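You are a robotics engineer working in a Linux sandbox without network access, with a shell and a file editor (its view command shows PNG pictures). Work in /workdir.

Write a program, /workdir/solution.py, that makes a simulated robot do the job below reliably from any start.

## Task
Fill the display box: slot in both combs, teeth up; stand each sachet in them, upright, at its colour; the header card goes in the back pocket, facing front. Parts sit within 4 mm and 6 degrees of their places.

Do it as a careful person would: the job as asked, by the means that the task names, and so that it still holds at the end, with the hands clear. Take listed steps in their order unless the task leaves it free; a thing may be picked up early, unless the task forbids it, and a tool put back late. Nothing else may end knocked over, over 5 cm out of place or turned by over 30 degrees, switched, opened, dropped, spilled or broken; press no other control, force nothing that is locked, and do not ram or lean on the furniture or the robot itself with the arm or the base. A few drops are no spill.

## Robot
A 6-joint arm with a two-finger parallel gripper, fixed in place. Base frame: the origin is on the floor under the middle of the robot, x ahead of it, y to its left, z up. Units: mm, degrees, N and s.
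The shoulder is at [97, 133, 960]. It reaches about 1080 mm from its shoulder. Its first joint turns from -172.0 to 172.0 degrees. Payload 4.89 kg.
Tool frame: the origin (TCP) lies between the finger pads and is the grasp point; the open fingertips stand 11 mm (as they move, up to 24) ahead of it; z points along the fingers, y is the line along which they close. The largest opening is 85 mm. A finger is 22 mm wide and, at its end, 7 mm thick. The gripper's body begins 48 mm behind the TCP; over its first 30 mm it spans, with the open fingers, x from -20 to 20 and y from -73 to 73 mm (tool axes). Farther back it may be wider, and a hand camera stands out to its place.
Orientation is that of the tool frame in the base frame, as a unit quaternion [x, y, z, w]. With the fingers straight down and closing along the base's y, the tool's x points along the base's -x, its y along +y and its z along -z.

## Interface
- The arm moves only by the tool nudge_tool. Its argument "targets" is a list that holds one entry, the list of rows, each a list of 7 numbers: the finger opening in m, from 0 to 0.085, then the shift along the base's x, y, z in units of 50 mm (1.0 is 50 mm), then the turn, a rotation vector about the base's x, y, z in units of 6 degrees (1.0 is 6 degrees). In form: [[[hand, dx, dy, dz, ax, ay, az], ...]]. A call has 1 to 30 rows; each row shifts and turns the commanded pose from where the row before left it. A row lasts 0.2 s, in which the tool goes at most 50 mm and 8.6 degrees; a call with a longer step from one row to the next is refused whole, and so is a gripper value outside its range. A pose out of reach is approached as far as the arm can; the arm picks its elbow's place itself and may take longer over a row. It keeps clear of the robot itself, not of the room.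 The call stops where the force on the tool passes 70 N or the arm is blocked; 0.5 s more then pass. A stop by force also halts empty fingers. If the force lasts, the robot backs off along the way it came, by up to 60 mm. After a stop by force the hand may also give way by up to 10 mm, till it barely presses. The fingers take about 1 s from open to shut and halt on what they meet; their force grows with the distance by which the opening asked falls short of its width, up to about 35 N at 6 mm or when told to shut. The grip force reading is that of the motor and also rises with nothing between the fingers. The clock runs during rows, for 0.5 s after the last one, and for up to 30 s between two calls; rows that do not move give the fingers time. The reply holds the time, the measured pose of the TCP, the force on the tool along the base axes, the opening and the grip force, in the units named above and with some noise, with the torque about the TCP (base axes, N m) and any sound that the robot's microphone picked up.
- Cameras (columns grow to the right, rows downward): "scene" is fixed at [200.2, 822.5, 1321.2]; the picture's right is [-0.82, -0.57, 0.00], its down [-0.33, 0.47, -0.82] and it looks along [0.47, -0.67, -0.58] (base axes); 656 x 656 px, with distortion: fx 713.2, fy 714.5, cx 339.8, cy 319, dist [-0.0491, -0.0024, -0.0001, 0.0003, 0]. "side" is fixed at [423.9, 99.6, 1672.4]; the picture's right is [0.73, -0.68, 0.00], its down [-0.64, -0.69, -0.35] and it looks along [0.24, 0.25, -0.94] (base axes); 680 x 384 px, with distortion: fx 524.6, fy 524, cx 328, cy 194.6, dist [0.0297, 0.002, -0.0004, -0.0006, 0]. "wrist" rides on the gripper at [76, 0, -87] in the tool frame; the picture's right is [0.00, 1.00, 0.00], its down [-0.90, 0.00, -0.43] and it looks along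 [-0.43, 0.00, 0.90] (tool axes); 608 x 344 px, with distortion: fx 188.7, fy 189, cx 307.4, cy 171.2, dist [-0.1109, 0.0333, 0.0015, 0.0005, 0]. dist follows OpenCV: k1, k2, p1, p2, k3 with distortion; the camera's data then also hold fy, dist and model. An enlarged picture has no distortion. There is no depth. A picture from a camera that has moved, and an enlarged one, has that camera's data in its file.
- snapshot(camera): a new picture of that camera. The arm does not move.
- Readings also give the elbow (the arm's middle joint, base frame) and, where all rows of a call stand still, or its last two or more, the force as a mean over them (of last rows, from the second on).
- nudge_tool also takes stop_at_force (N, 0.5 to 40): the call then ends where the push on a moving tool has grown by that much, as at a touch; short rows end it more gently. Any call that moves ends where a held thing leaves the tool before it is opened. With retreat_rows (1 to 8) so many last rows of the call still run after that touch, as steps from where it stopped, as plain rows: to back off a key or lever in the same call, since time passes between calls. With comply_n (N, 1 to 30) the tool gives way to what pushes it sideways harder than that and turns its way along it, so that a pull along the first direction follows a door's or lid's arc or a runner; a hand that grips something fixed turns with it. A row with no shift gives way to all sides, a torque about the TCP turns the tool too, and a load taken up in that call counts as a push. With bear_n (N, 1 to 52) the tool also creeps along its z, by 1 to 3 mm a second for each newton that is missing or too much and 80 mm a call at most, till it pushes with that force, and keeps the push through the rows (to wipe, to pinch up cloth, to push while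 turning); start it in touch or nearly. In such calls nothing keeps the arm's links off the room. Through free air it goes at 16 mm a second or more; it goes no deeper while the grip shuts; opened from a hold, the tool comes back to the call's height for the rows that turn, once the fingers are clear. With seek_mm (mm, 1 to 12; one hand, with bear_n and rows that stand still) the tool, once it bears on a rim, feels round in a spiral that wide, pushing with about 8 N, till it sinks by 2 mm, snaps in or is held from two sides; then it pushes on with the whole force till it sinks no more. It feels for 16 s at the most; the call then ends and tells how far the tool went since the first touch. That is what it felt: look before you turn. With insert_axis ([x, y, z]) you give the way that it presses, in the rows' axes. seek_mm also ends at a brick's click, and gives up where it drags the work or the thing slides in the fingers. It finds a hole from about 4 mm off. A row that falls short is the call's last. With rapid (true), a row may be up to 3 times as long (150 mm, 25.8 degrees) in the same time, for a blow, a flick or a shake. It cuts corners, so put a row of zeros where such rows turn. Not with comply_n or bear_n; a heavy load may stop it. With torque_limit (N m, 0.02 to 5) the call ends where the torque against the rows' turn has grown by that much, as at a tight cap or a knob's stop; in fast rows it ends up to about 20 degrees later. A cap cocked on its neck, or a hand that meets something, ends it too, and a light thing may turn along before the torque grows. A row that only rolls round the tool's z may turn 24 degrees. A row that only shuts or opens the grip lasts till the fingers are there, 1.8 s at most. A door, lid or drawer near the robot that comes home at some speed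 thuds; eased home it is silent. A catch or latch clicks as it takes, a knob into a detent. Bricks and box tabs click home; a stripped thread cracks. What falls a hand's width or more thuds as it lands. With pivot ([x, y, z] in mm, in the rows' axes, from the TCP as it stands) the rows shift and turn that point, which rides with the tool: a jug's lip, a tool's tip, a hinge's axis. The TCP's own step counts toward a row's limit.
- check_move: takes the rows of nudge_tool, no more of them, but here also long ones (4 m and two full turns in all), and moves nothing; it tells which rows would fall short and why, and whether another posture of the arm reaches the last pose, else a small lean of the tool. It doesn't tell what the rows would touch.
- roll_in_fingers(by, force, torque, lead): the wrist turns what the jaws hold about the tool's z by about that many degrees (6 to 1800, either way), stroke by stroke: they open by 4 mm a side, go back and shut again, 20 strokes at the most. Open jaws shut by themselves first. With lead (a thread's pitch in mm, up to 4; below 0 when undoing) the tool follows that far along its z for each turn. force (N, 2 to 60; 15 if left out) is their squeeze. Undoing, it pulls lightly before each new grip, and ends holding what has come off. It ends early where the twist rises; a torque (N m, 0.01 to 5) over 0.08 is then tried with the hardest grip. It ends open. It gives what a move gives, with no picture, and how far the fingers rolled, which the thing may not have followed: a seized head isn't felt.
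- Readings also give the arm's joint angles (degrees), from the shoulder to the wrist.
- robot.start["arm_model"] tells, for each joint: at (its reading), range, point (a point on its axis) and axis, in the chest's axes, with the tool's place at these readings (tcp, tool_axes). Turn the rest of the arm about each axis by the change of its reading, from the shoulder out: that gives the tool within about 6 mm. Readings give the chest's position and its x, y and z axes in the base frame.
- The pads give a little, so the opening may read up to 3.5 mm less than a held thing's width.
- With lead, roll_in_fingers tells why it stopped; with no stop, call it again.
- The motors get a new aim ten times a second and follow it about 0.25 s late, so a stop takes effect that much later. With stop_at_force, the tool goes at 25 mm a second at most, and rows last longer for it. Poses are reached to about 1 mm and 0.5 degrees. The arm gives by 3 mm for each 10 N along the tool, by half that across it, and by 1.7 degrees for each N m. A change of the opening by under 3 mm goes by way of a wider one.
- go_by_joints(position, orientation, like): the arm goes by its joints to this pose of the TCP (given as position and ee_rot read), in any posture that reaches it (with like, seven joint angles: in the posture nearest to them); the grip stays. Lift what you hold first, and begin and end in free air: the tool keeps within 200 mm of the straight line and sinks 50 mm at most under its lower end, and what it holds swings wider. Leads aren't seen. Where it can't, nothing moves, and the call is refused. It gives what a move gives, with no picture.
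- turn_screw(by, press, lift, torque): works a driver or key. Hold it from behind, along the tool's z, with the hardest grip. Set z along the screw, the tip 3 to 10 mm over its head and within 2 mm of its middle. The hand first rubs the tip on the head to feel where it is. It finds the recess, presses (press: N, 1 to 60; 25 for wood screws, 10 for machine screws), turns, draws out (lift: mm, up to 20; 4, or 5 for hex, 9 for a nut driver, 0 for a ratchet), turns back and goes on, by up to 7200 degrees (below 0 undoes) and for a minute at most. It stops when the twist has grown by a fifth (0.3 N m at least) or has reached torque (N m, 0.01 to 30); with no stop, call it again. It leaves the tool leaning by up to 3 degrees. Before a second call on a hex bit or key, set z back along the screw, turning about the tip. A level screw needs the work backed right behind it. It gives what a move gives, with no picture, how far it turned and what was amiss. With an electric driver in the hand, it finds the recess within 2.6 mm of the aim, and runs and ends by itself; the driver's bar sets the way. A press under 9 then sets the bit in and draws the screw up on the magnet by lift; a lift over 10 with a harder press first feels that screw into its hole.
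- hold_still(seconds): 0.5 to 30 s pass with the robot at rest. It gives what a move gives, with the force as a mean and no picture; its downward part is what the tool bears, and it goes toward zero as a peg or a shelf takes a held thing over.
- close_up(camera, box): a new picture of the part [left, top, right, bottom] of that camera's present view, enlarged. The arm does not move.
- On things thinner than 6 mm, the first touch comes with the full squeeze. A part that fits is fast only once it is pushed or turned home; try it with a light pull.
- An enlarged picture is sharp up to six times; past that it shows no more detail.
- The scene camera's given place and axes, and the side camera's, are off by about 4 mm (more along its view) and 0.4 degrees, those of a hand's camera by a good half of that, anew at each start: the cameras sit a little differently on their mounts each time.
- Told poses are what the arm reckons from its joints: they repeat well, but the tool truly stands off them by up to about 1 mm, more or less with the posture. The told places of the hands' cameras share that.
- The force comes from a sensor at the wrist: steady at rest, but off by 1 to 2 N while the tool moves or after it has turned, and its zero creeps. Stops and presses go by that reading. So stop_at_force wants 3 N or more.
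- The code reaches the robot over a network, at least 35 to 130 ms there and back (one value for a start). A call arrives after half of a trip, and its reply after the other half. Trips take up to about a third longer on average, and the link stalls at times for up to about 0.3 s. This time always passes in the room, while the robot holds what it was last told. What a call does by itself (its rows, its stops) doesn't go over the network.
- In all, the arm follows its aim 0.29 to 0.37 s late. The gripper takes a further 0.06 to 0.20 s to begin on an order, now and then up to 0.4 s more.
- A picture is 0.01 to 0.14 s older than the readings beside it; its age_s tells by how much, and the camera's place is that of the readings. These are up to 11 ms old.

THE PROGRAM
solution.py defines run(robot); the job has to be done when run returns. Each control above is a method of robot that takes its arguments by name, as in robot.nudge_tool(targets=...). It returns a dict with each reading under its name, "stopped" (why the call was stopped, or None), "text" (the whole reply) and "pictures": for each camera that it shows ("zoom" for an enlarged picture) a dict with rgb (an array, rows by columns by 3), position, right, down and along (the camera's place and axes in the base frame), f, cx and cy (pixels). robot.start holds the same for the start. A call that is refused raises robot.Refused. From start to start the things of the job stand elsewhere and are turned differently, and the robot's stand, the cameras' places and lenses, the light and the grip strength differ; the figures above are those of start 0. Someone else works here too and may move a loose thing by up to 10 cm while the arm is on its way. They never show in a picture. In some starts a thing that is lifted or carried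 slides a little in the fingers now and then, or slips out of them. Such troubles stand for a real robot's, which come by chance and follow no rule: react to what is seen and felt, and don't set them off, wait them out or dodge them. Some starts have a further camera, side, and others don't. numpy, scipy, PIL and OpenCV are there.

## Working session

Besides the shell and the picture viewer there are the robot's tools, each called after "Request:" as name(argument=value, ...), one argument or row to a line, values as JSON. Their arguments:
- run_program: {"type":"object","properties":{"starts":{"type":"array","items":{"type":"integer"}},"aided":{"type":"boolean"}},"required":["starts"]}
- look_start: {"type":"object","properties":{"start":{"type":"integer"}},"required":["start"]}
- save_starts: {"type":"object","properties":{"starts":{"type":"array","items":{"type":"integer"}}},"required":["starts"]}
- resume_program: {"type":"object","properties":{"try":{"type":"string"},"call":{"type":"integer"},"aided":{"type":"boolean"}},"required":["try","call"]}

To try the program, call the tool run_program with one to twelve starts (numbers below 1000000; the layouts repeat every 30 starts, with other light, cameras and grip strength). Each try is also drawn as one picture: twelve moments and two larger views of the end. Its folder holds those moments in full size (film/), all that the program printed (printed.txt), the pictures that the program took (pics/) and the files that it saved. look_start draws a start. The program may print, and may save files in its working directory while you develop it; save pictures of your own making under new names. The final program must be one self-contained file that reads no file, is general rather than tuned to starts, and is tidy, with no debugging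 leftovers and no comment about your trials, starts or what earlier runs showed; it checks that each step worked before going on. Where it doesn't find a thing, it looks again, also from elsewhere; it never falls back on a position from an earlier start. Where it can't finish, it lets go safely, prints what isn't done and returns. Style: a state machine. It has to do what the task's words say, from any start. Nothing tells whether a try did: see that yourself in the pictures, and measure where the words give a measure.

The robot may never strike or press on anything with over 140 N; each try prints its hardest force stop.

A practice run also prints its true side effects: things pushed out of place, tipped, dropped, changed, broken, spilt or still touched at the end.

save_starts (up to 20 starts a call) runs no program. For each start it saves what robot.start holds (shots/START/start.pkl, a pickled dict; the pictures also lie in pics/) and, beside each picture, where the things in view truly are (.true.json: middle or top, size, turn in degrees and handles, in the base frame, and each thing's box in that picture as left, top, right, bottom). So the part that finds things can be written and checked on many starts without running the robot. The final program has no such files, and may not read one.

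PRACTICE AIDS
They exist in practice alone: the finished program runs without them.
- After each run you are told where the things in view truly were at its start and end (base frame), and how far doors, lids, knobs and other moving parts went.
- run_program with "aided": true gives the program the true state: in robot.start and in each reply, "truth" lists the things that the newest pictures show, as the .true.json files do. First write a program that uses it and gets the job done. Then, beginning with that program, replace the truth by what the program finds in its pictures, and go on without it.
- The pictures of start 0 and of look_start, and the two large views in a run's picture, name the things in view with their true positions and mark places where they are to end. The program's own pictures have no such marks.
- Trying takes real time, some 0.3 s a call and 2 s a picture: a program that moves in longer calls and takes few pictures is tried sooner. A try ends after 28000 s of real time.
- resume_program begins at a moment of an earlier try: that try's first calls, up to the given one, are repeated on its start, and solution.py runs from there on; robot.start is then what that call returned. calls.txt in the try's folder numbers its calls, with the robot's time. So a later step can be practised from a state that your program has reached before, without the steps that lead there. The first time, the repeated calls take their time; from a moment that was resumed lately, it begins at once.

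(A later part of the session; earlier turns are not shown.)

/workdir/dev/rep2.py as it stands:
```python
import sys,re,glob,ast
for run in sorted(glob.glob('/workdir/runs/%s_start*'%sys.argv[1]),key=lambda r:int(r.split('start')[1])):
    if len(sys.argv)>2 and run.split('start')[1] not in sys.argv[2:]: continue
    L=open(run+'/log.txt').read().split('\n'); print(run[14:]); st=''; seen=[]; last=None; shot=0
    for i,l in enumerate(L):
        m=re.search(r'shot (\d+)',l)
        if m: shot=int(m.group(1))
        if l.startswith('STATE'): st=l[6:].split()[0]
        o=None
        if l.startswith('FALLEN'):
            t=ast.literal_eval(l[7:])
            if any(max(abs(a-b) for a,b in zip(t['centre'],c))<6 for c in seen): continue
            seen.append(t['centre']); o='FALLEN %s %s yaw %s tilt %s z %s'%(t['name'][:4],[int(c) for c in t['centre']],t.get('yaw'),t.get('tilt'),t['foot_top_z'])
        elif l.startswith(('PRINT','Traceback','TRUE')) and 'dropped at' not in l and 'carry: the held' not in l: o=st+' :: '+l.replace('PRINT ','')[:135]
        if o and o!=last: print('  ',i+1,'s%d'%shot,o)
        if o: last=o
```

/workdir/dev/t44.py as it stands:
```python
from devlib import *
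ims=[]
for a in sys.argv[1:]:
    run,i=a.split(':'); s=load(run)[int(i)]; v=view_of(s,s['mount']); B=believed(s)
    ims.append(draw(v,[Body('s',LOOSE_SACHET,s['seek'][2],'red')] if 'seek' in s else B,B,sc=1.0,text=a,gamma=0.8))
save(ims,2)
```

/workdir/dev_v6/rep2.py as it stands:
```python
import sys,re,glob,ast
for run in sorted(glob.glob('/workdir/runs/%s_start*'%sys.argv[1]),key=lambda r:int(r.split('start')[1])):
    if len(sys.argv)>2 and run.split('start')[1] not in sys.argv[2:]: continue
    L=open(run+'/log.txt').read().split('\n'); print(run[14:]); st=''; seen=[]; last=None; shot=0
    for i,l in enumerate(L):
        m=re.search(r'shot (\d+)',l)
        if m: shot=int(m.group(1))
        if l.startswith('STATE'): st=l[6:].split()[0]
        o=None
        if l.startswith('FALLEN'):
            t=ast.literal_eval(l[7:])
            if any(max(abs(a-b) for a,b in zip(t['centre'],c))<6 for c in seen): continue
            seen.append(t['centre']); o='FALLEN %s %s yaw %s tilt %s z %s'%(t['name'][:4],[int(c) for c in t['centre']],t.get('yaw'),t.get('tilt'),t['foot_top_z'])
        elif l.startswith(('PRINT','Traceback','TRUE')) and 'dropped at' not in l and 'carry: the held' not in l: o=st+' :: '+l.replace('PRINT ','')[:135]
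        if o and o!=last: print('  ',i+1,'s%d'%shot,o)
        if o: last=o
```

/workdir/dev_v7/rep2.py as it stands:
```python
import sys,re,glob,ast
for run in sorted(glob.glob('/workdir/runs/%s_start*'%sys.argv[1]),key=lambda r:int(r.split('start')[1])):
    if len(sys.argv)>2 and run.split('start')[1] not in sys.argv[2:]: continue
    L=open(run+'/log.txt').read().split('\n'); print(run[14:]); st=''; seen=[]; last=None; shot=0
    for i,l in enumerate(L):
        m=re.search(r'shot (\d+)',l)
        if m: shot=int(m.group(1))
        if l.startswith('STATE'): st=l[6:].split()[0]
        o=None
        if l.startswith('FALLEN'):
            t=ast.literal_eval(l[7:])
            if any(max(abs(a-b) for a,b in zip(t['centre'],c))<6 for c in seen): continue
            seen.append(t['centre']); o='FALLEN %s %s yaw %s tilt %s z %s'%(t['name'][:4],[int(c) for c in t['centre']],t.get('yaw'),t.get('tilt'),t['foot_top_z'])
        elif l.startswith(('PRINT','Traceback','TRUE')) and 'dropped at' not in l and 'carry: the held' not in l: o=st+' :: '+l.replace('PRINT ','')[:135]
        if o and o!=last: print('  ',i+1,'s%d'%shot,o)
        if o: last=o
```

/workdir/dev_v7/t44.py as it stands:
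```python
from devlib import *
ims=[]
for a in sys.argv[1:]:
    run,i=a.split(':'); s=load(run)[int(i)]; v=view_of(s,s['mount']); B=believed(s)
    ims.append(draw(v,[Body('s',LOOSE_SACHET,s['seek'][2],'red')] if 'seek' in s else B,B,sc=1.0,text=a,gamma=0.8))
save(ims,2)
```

```bash
cd /workdir/dev; python3 rep2.py 030 31 34 44 48 51 56 | grep -v "carry: dropped" | sed -E 's/ err .*//; s/ cpu.*//' | cut -c1-150
```

```text
030_start31
   440 s48 FALLEN cham [520, 502, 737] yaw 42.0 tilt 114 z [718.0, 755.0]
   482 s55 seek :: found 0.85 [519.5 501.1 738.7] yaw 42 tilt 113 lean 67 z [720. 757.]
   484 s55 retrieve :: rescue open 85 at [-2.7 18.3 40. ] tilt 42/55 slot [841.1 157.7]
   492 s55 retrieve :: retrieve: stopped in row 4: the held thing left the tool; the commanded pose is now the measured one
   530 s62 seek :: found 0.89 [517.8 504.3 737.1] yaw 42 tilt 111 lean 69 z [719. 755.]
   532 s62 retrieve :: rescue open 85 at [-2.7 18.3 40. ] tilt 41/55 slot [841.1 157.7]
   540 s62 retrieve :: retrieve: stopped in row 4: the held thing left the tool; the commanded pose is now the measured one
   578 s69 seek :: found 0.85 [513.2 509.8 723.8] yaw 41 tilt 90 lean 89 z [720. 728.]
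   580 s69 retrieve :: rescue None
   581 s69 retrieve :: the fingers have no way to the fallen yellow sachet
   696 s78 FALLEN cham [514, 510, 723] yaw 42.0 tilt 90 z [720.0, 725.0]
   697 s78 FALLEN hibi [660, 343, 745] yaw 42.0 tilt 101 z [734.0, 755.0]
   739 s85 seek :: found 0.98 [659.4 342.5 746.3] yaw 42 tilt 101 lean 79 z [735. 757.]
   741 s85 retrieve :: rescue open 85 at [ 2.7 18.3 40. ] tilt 37/55 slot [634.1 375.8]
   753 s85 put_back :: put_back: stopped in row 5: the held thing left the tool; the commanded pose is now the measured one
   794 s92 seek :: found 0.94 [667.9 338.2 738.4] yaw 44 tilt 68 lean 68 z [720. 757.]
   796 s92 retrieve :: rescue None
   797 s92 retrieve :: the fingers have no way to the fallen red sachet
   923 s107 seek :: found 0.87 [513.3 509.8 723.6] yaw 41 tilt 89 lean 89 z [719. 728.]
   925 s107 retrieve :: rescue None
   926 s107 retrieve :: the fingers have no way to the fallen yellow sachet
   962 s114 seek :: found 0.93 [667.9 338.2 738.7] yaw 44 tilt 68 lean 68 z [720. 757.]
   964 s114 retrieve :: rescue None
   965 s114 retrieve :: the fingers have no way to the fallen red sachet
   1053 s126 seek :: found 0.82 [513.4 509.9 723.7] yaw 41 tilt 89 lean 89 z [720. 728.]
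   1055 s126 retrieve :: rescue None
   1056 s126 retrieve :: the fingers have no way to the fallen yellow sachet
   1092 s133 seek :: found 0.94 [668.1 338.2 738.7] yaw 43 tilt 68 lean 68 z [720. 757.]
   1094 s133 retrieve :: rescue None
   1095 s133 retrieve :: the fingers have no way to the fallen red sachet
   1117 s136 report :: Not done: yellow sachet in slot 6, red sachet in slot 9
   1132 s138 report :: TRUE BAD [22.  3.] ['yellow sachet in slot 6 [ 0.4 22.   0. ] 0/0', 'red sachet in slot 9 [-0.1 21.1  0. ] 0/0']
030_start34
   664 s75 FALLEN hibi [663, 375, 759] yaw 60.0 tilt 88 z [743.0, 775.0]
   706 s82 seek :: found 0.96 [662.  375.2 760.1] yaw 60 tilt 87 lean 78 z [744. 776.]
   708 s82 retrieve :: rescue open 85 at [-2.7 18.3 40. ] tilt 23/55 slot [557.4 454.3]
   774 s89 seek :: found 0.79 [559.7 451.7 782.9] yaw 134 tilt 90 lean 1 z [725. 841.]
   776 s89 retrieve :: rescue open 22 at [-56.1   0.   55.6] tilt 45/45 slot [533.2 471.7]
   949 s105 FALLEN hibi [496, 492, 737] yaw -124.0 tilt 114 z [718.0, 755.0]
   991 s112 seek :: found 0.97 [495.6 491.8 737.9] yaw 56 tilt 113 lean 67 z [719. 756.]
   993 s112 retrieve :: rescue open 85 at [ 0.  18.6 40. ] tilt 49/45 slot [533.8 468.5]
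   1001 s112 retrieve :: retrieve: stopped in row 3: the held thing left the tool; the commanded pose is now the measured one
   1039 s119 seek :: found 0.97 [492.8 492.6 737. ] yaw 56 tilt 112 lean 68 z [719. 755.]
   1041 s119 retrieve :: rescue open 85 at [ 0.  18.6 40. ] tilt 49/45 slot [533.8 468.5]
   1049 s119 retrieve :: retrieve: stopped in row 3: the held thing left the tool; the commanded pose is now the measured one
   1087 s126 seek :: found 0.95 [490.5 493.1 736.3] yaw 56 tilt 111 lean 69 z [719. 754.]
   1089 s126 retrieve :: rescue None
   1090 s126 retrieve :: the fingers have no way to the fallen red sachet
   1195 s139 seek :: found 0.98 [490.5 493.1 736.7] yaw 56 tilt 111 lean 69 z [719. 754.]
   1197 s139 retrieve :: rescue open 85 at [ 0.  18.6 40. ] tilt 48/45 slot [533.8 468.5]
   1204 s139 retrieve :: retrieve: the red sachet is not between the fingers
   1242 s146 seek :: found 0.96 [488.4 493.1 723.3] yaw 55 tilt 90 lean 89 z [720. 727.]
   1244 s146 retrieve :: rescue None
   1245 s146 retrieve :: the fingers have no way to the fallen red sachet
   1273 s150 report :: Not done: red sachet in slot 9
   1288 s152 report :: TRUE BAD [21.3  1. ] ['red sachet in slot 9 [-0.7 21.3  0. ] 0/0']
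030_start44
   262 s30 FALLEN mint [449, 501, 784] yaw 59.0 tilt 27 z [747.0, 821.0]
   304 s37 seek :: found 0.91 [449.8 500.6 785.6] yaw 59 tilt 28 lean 28 z [749. 822.]
   306 s37 retrieve :: rescue open 22 at [ 0. -0. 90.] tilt 28/0 slot [808.2 142.2]
   465 s53 FALLEN cham [868, 138, 3] yaw -52.0 tilt 90 z [0.0, 5.0]
   517 s60 seek :: found 0.01 [677.   35.8 862.8] yaw 35 tilt 175 lean 5 z [821. 904.]
   551 s64 seek :: found 0.00 [686.7  36.2 854.4] yaw 34 tilt 175 lean 5 z [814. 895.]
   760 s98 FALLEN hibi [582, 425, 763] yaw 64.0 tilt 70 z [746.0, 780.0]
   802 s105 seek :: found 0.95 [582.5 424.5 763.8] yaw 65 tilt 70 lean 70 z [748. 780.]
   804 s105 retrieve :: rescue open 85 at [ 17.3 -18.3  40. ] tilt 39/55 slot [807.5 141.1]
   815 s105 put_back :: put_back: stopped in row 19: the held thing left the tool; the commanded pose is now the measured one
   855 s112 seek :: found 0.91 [690.8 244.4 734.5] yaw 29 tilt 104 lean 75 z [720. 749.]
   857 s112 retrieve :: rescue open 85 at [ 37.3 -18.3  40. ] tilt 36/55 slot [807.5 141.1]
   936 s119 seek :: found 0.75 [779.  190.8 765.4] yaw 30 tilt 0 lean 0 z [725. 805.]
   938 s119 retrieve :: rescue None
   939 s119 retrieve :: the fingers have no way to the fallen red sachet
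   1032 s127 insert :: the red sachet caught on the way in
   1104 s136 seek :: found 0.43 [768.4 329.2 797.2] yaw 115 tilt 82 lean 18 z [737. 858.]
   1138 s140 seek :: found 0.48 [775.1 342.2 733.4] yaw 47 tilt 139 lean 39 z [693. 774.]
   1290 s172 report :: Not done: yellow sachet in slot 6, red sachet in slot 9
   1305 s174 report :: TRUE BAD [22.2  5. ] ['yellow sachet in slot 6 [ 0.5 22.2  0. ] 0/0', 'red sachet in slot 9 [-2.8 22.1  0. ] 0/0']
030_start48
   668 s75 FALLEN hibi [620, 531, 737] yaw 36.0 tilt 114 z [718.0, 755.0]
   710 s82 seek :: found 0.95 [620.  530.2 738.6] yaw 35 tilt 113 lean 67 z [720. 757.]
   712 s82 retrieve :: rescue open 85 at [ -2.7 -18.3  40. ] tilt 42/55 slot [574.5 592.1]
   720 s82 retrieve :: retrieve: stopped in row 4: the held thing left the tool; the commanded pose is now the measured one
   758 s89 seek :: found 0.97 [622.5 528.1 737.7] yaw 36 tilt 112 lean 68 z [720. 756.]
   760 s89 retrieve :: rescue open 85 at [ -2.7 -18.3  40. ] tilt 41/55 slot [574.5 592.1]
   768 s89 retrieve :: retrieve: stopped in row 4: the held thing left the tool; the commanded pose is now the measured one
   806 s96 seek :: found 0.96 [625.6 525.5 737. ] yaw 38 tilt 111 lean 69 z [719. 754.]
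   808 s96 retrieve :: rescue open 85 at [ -2.7 -18.3  40. ] tilt 41/55 slot [574.5 592.1]
   816 s96 retrieve :: retrieve: stopped in row 4: the held thing left the tool; the commanded pose is now the measured one
   854 s103 seek :: found 0.97 [628.4 522.9 734.5] yaw 40 tilt 107 lean 73 z [720. 749.]
   856 s103 retrieve :: rescue open 85 at [ 37.3 -18.3  40. ] tilt 39/55 slot [574.5 592.1]
   863 s103 retrieve :: retrieve: the red sachet is not between the fingers
   901 s110 seek :: found 0.93 [629.5 524.3 731.9] yaw 40 tilt 103 lean 77 z [720. 744.]
   903 s110 retrieve :: rescue None
   904 s110 retrieve :: the fingers have no way to the fallen red sachet
   974 s115 FALLEN hibi [562, 616, 788] yaw 36.0 tilt 0 z [748.0, 828.0]
   975 s115 FALLEN hibi [629, 525, 730] yaw 41.0 tilt 103 z [718.0, 742.0]
   1017 s122 seek :: found 0.82 [563.  615.1 788.8] yaw 36 tilt 0 lean 0 z [749. 829.]
   1019 s122 retrieve :: rescue open 22 at [ 0.  0. 78.] tilt 0/0 slot [542.  646.7]
   1148 s140 seek :: found 0.94 [629.9 522.9 731.8] yaw 41 tilt 103 lean 77 z [720. 744.]
   1150 s140 retrieve :: rescue open 85 at [ 40.  -18.6  40. ] tilt 47/45 slot [543.2 645.6]
   1158 s140 retrieve :: retrieve: stopped in row 4: the held thing left the tool; the commanded pose is now the measured one
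   1196 s147 seek :: found 0.93 [631.8 523.  723.9] yaw 42 tilt 90 lean 89 z [720. 727.]
   1198 s147 retrieve :: rescue None
   1199 s147 retrieve :: the fingers have no way to the fallen red sachet
   1228 s150 insert :: insert: the place of the header card is out of reach
   1472 s182 report :: Not done: red sachet in slot 9, header card
   1487 s184 report :: TRUE BAD [221.    7.3] ['red sachet in slot 9 [-0.7 21.3  0. ] 0/0', 'header card [-221.    -2.5   -0.5] 2/-7']
030_start51
   231 s27 FALLEN mint [944, -90, 3] yaw 15.0 tilt 90 z [0.0, 5.0]
   283 s34 seek :: found 0.08 [833.8 -15.9 840.9] yaw 87 tilt 103 lean 4 z [776. 906.]
   317 s38 seek :: found 0.01 [ 726.2 -180.9  871.2] yaw 80 tilt 131 lean 48 z [834. 908.]
   855 s104 FALLEN hibi [599, 555, 751] yaw 29.0 tilt 90 z [748.0, 753.0]
   897 s111 seek :: found 0.99 [598.7 554.5 753. ] yaw 29 tilt 89 lean 89 z [749. 757.]
   899 s111 retrieve :: rescue open 85 at [-2.7 18.3 40. ] tilt 36/55 slot [602.3 546.4]
   968 s118 seek :: found 0.63 [601.3 547.9 783.7] yaw 106 tilt 90 lean 0 z [726. 841.]
   970 s118 retrieve :: rescue open 22 at [-1.4  0.  78.6] tilt 45/45 slot [942.7 127.5]
   1187 s142 report :: Not done: green sachet in slot 3
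   1202 s144 report :: TRUE BAD [22.2  1. ] ['green sachet in slot 3 [ 0.3 22.2  0. ] 0/0']
030_start56
   657 s74 FALLEN hibi [562, 462, 770] yaw 31.0 tilt 55 z [745.0, 795.0]
   703 s81 seek :: found 0.92 [563.7 460.4 770.6] yaw 31 tilt 55 lean 55 z [745. 796.]
   705 s81 retrieve :: rescue None
   706 s81 retrieve :: the fingers have no way to the fallen red sachet
   764 s86 grasp :: grasp: the fingers met something at the red sachet
   897 s120 seek :: found 0.93 [563.6 461.1 771.6] yaw 31 tilt 56 lean 56 z [747. 796.]
   899 s120 retrieve :: rescue open 22 at [ 0.  0. 78.] tilt 56/0 slot [530.4 515.3]
   903 s120 retrieve :: retrieve: the fingers met something at the red sachet
   941 s127 seek :: found 0.95 [565.6 457.8 771.8] yaw 31 tilt 56 lean 56 z [747. 797.]
   943 s127 retrieve :: rescue open 22 at [ 0.  0. 78.] tilt 56/0 slot [530.4 515.3]
   947 s127 retrieve :: retrieve: the fingers met something at the red sachet
   985 s134 seek :: found 0.92 [567.7 455.5 771.4] yaw 30 tilt 56 lean 56 z [746. 797.]
   987 s134 retrieve :: rescue open 22 at [ 0.  0. 78.] tilt 56/0 slot [530.4 515.3]
   991 s134 retrieve :: retrieve: the fingers met something at the red sachet
   1029 s141 seek :: found 0.94 [569.4 452.8 771.7] yaw 30 tilt 56 lean 56 z [747. 797.]
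   1031 s141 retrieve :: rescue open 22 at [ 0.  0. 78.] tilt 56/0 slot [530.4 515.3]
   1035 s141 retrieve :: retrieve: the fingers met something at the red sachet
   1073 s148 seek :: found 0.91 [571.5 449.9 771.5] yaw 30 tilt 56 lean 56 z [746. 797.]
   1075 s148 retrieve :: rescue open 22 at [ 0.  0. 78.] tilt 56/0 slot [530.4 515.3]
   1079 s148 retrieve :: retrieve: the fingers met something at the red sachet
   1123 s155 seek :: found 0.94 [577.  439.7 770.8] yaw 29 tilt 57 lean 57 z [747. 795.]
   1125 s155 retrieve :: rescue open 22 at [ 0.  0. 78.] tilt 57/0 slot [530.4 515.3]
   1129 s155 retrieve :: retrieve: the fingers met something at the red sachet
   1167 s162 seek :: found 0.95 [579.  436.4 771.5] yaw 28 tilt 56 lean 56 z [747. 797.]
   1169 s162 retrieve :: rescue open 22 at [ 0.  0. 78.] tilt 56/0 slot [530.4 515.3]
   1173 s162 retrieve :: retrieve: the fingers met something at the red sachet
   1211 s169 seek :: found 0.94 [580.6 433.5 771.5] yaw 28 tilt 56 lean 56 z [747. 796.]
   1213 s169 retrieve :: rescue open 22 at [ 0.  0. 78.] tilt 56/0 slot [530.4 515.3]
   1217 s169 retrieve :: retrieve: the fingers met something at the red sachet
   1255 s176 seek :: found 0.94 [582.2 430.4 771.8] yaw 27 tilt 56 lean 56 z [747. 797.]
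   1329 s184 report :: Not done: red sachet in slot 8, red sachet in slot 9
   1344 s186 report :: TRUE BAD [42.4  1. ] ['red sachet in slot 8 [ 1.5 21.   0. ] 0/0', 'red sachet in slot 9 [ 1.5 42.4  0. ] 0/0']
```

```bash
cd /workdir/dev; python3 rep2.py 030 37 40 | grep -v "carry: dropped" | sed -E 's/ err .*//; s/ cpu.*//; s/stopped in row//; s/; the commanded.*//' | cut -c1-120 | awk '{k=$0; sub(/^ *[0-9]+ s[0-9]+ /,"",k); print}' | head -130
```

```text
030_start37
   357 s42 FALLEN mint [760, 157, 788] yaw 59.0 tilt 0 z [748.0, 828.0]
   399 s49 seek :: found 0.89 [760.1 156.2 788.3] yaw 58 tilt 0 lean 0 z [748. 828.]
   401 s49 retrieve :: rescue open 22 at [ 0.  0. 78.] tilt 0/0 slot [844.2 105.8]
   568 s66 FALLEN cham [472, 477, 770] yaw 47.0 tilt 55 z [745.0, 795.0]
   610 s73 seek :: found 0.90 [471.8 476.6 770.7] yaw 47 tilt 54 lean 54 z [745. 797.]
   612 s73 retrieve :: rescue None
   613 s73 retrieve :: the fingers have no way to the fallen yellow sachet
   733 s82 FALLEN hibi [825, 118, 751] yaw 60.0 tilt 90 z [748.0, 753.0]
   775 s89 seek :: found 0.98 [825.  116.9 751.1] yaw 59 tilt 89 lean 89 z [748. 755.]
   777 s89 retrieve :: rescue open 85 at [-2.7 18.3 40. ] tilt 34/55 slot [844.8 104.6]
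   857 s96 seek :: found 0.37 [766.5 283.5 805.8] yaw 2 tilt 134 lean 23 z [743. 869.]
   891 s100 seek :: found 0.40 [771.8 311.7 764.3] yaw 48 tilt 88 lean 16 z [707. 822.]
   1004 s131 seek :: found 0.95 [473.6 476.1 770. ] yaw 47 tilt 55 lean 55 z [744. 796.]
   1006 s131 retrieve :: rescue open 22 at [-0.  0. 78.] tilt 55/0 slot [474.3 477.8]
   1010 s131 retrieve :: retrieve: the fingers met something at the yellow sachet
   1048 s138 seek :: found 0.95 [470.5 478.7 770.4] yaw 47 tilt 55 lean 55 z [745. 796.]
   1050 s138 retrieve :: rescue open 22 at [-0.  0. 78.] tilt 55/0 slot [474.3 477.8]
   1054 s138 retrieve :: retrieve: the fingers met something at the yellow sachet
   1092 s145 seek :: found 0.95 [468.  481.7 770.3] yaw 48 tilt 55 lean 55 z [745. 796.]
   1094 s145 retrieve :: rescue open 22 at [15.  0. 78.] tilt 55/0 slot [474.3 477.8]
   1098 s145 retrieve :: retrieve: the fingers met something at the yellow sachet
   1136 s152 seek :: found 0.93 [466.6 483.8 770.2] yaw 48 tilt 55 lean 55 z [745. 796.]
   1138 s152 retrieve :: rescue open 22 at [15.  0. 78.] tilt 55/0 slot [474.3 477.8]
   1142 s152 retrieve :: retrieve: the fingers met something at the yellow sachet
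   1180 s159 seek :: found 0.95 [464.5 486.8 770.3] yaw 48 tilt 55 lean 55 z [745. 796.]
   1182 s159 retrieve :: rescue open 22 at [15.  0. 78.] tilt 55/0 slot [474.3 477.8]
   1186 s159 retrieve :: retrieve: the fingers met something at the yellow sachet
   1224 s166 seek :: found 0.95 [463.6 487.9 770.3] yaw 48 tilt 55 lean 55 z [745. 796.]
   1226 s166 retrieve :: rescue open 22 at [15.  0. 78.] tilt 55/0 slot [474.3 477.8]
   1230 s166 retrieve :: retrieve: the fingers met something at the yellow sachet
   1268 s173 seek :: found 0.91 [461.8 490.  770.4] yaw 47 tilt 55 lean 55 z [745. 796.]
   1270 s173 retrieve :: rescue open 22 at [15.  0. 78.] tilt 55/0 slot [474.3 477.8]
   1274 s173 retrieve :: retrieve: the fingers met something at the yellow sachet
   1277 s173 recover :: recover:  4: the held thing left the tool
   1336 s182 grasp :: grasp: the yellow sachet is not between the fingers
   1453 s210 grasp :: grasp: the fingers met something at the red sachet
   1574 s238 grasp :: grasp: the red sachet is not between the fingers
   1945 s323 grasp :: grasp: the fingers met something at the red sachet
   2438 s436 grasp :: grasp: the red sachet is not between the fingers
   2442 s436 recover :: recover: the arm fell short of its aim
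   2558 s464 grasp :: grasp: the red sachet is not between the fingers
   2562 s464 recover :: recover: the arm fell short of its aim
   2685 s492 grasp :: grasp: the red sachet is not between the fingers
   2689 s492 recover :: recover: the arm fell short of its aim
   2862 s527 report :: Not done: yellow sachet in slot 6, red sachet in slot 8, red sachet in slot 9
   2877 s529 report :: TRUE BAD [43.1  2.2] ['yellow sachet in slot 6 [ 1.2 21.4  0. ] 2/-1', 'red sachet in slot 8 [-0.
030_start40
   539 s60 FALLEN cham [384, 538, 788] yaw 62.0 tilt 0 z [748.0, 828.0]
   708 s77 FALLEN hibi [474, 494, 770] yaw 64.0 tilt 55 z [745.0, 795.0]
   760 s84 seek :: found 0.52 [482.3 490.1 761.2] yaw 64 tilt 49 lean 49 z [731. 791.]
   788 s88 seek :: found 0.87 [474.8 492.9 769.7] yaw 63 tilt 54 lean 54 z [744. 795.]
   790 s88 retrieve :: rescue None
   791 s88 retrieve :: the fingers have no way to the fallen red sachet
   848 s93 grasp :: grasp: the fingers met something at the red sachet
   920 s105 FALLEN hibi [476, 495, 760] yaw 64.0 tilt 73 z [746.0, 774.0]
   921 s105 FALLEN hibi [526, 474, 742] yaw 64.0 tilt 59 z [719.0, 765.0]
   973 s112 seek :: found 0.56 [533.7 465.9 744.6] yaw 66 tilt 43 lean 43 z [710. 779.]
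   1007 s116 seek :: found 0.75 [527.5 471.5 743.8] yaw 64 tilt 55 lean 55 z [718. 769.]
   1009 s116 retrieve :: rescue None
   1010 s116 retrieve :: the fingers have no way to the fallen red sachet
   1048 s123 seek :: found 0.81 [475.6 493.4 760.6] yaw 64 tilt 74 lean 73 z [746. 775.]
   1050 s123 retrieve :: rescue open 85 at [  2.7 -11.2  42. ] tilt 35/55 slot [415.4 523.5]
   1057 s123 retrieve :: retrieve:  3: the held thing left the tool
   1096 s130 seek :: found 0.85 [476.1 491.  761.9] yaw 64 tilt 71 lean 71 z [746. 778.]
   1098 s130 retrieve :: rescue open 85 at [-37.3 -11.2  42. ] tilt 35/55 slot [443. 510.]
   1106 s130 retrieve :: retrieve:  4: the held thing left the tool
   1144 s137 seek :: found 0.91 [472.7 490.4 760.1] yaw 65 tilt 74 lean 74 z [746. 774.]
   1146 s137 retrieve :: rescue open 85 at [ 37.3 -18.3  40. ] tilt 39/55 slot [415.4 523.5]
   1210 s144 seek :: found 0.53 [416.7 522.2 781.4] yaw 168 tilt 90 lean 1 z [724. 839.]
   1244 s148 seek :: found 0.50 [416.3 522.4 781.7] yaw 4 tilt 90 lean 0 z [724. 839.]
   1427 s181 seek :: found 0.96 [525.9 472.5 740.2] yaw 65 tilt 63 lean 63 z [719. 761.]
   1429 s181 retrieve :: rescue None
   1430 s181 retrieve :: the fingers have no way to the fallen red sachet
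   1477 s187 insert :: the header card slid in the fingers
   1828 s252 report :: Not done: red sachet in slot 8, red sachet in slot 9, header card
   1843 s254 report :: TRUE BAD [250.7 127.3] ['red sachet in slot 8 [-8.4  2.2 17. ] 90/-90', 'red sachet in slot 9 [-8
```

```bash
cd /workdir/dev; python3 t44.py 030_start31:55 030_start31:69 030_start31:133 030_start34:146 030_start44:119 030_start56:120 030_start48:147 030_start56:81
```

```text
(no output)
```

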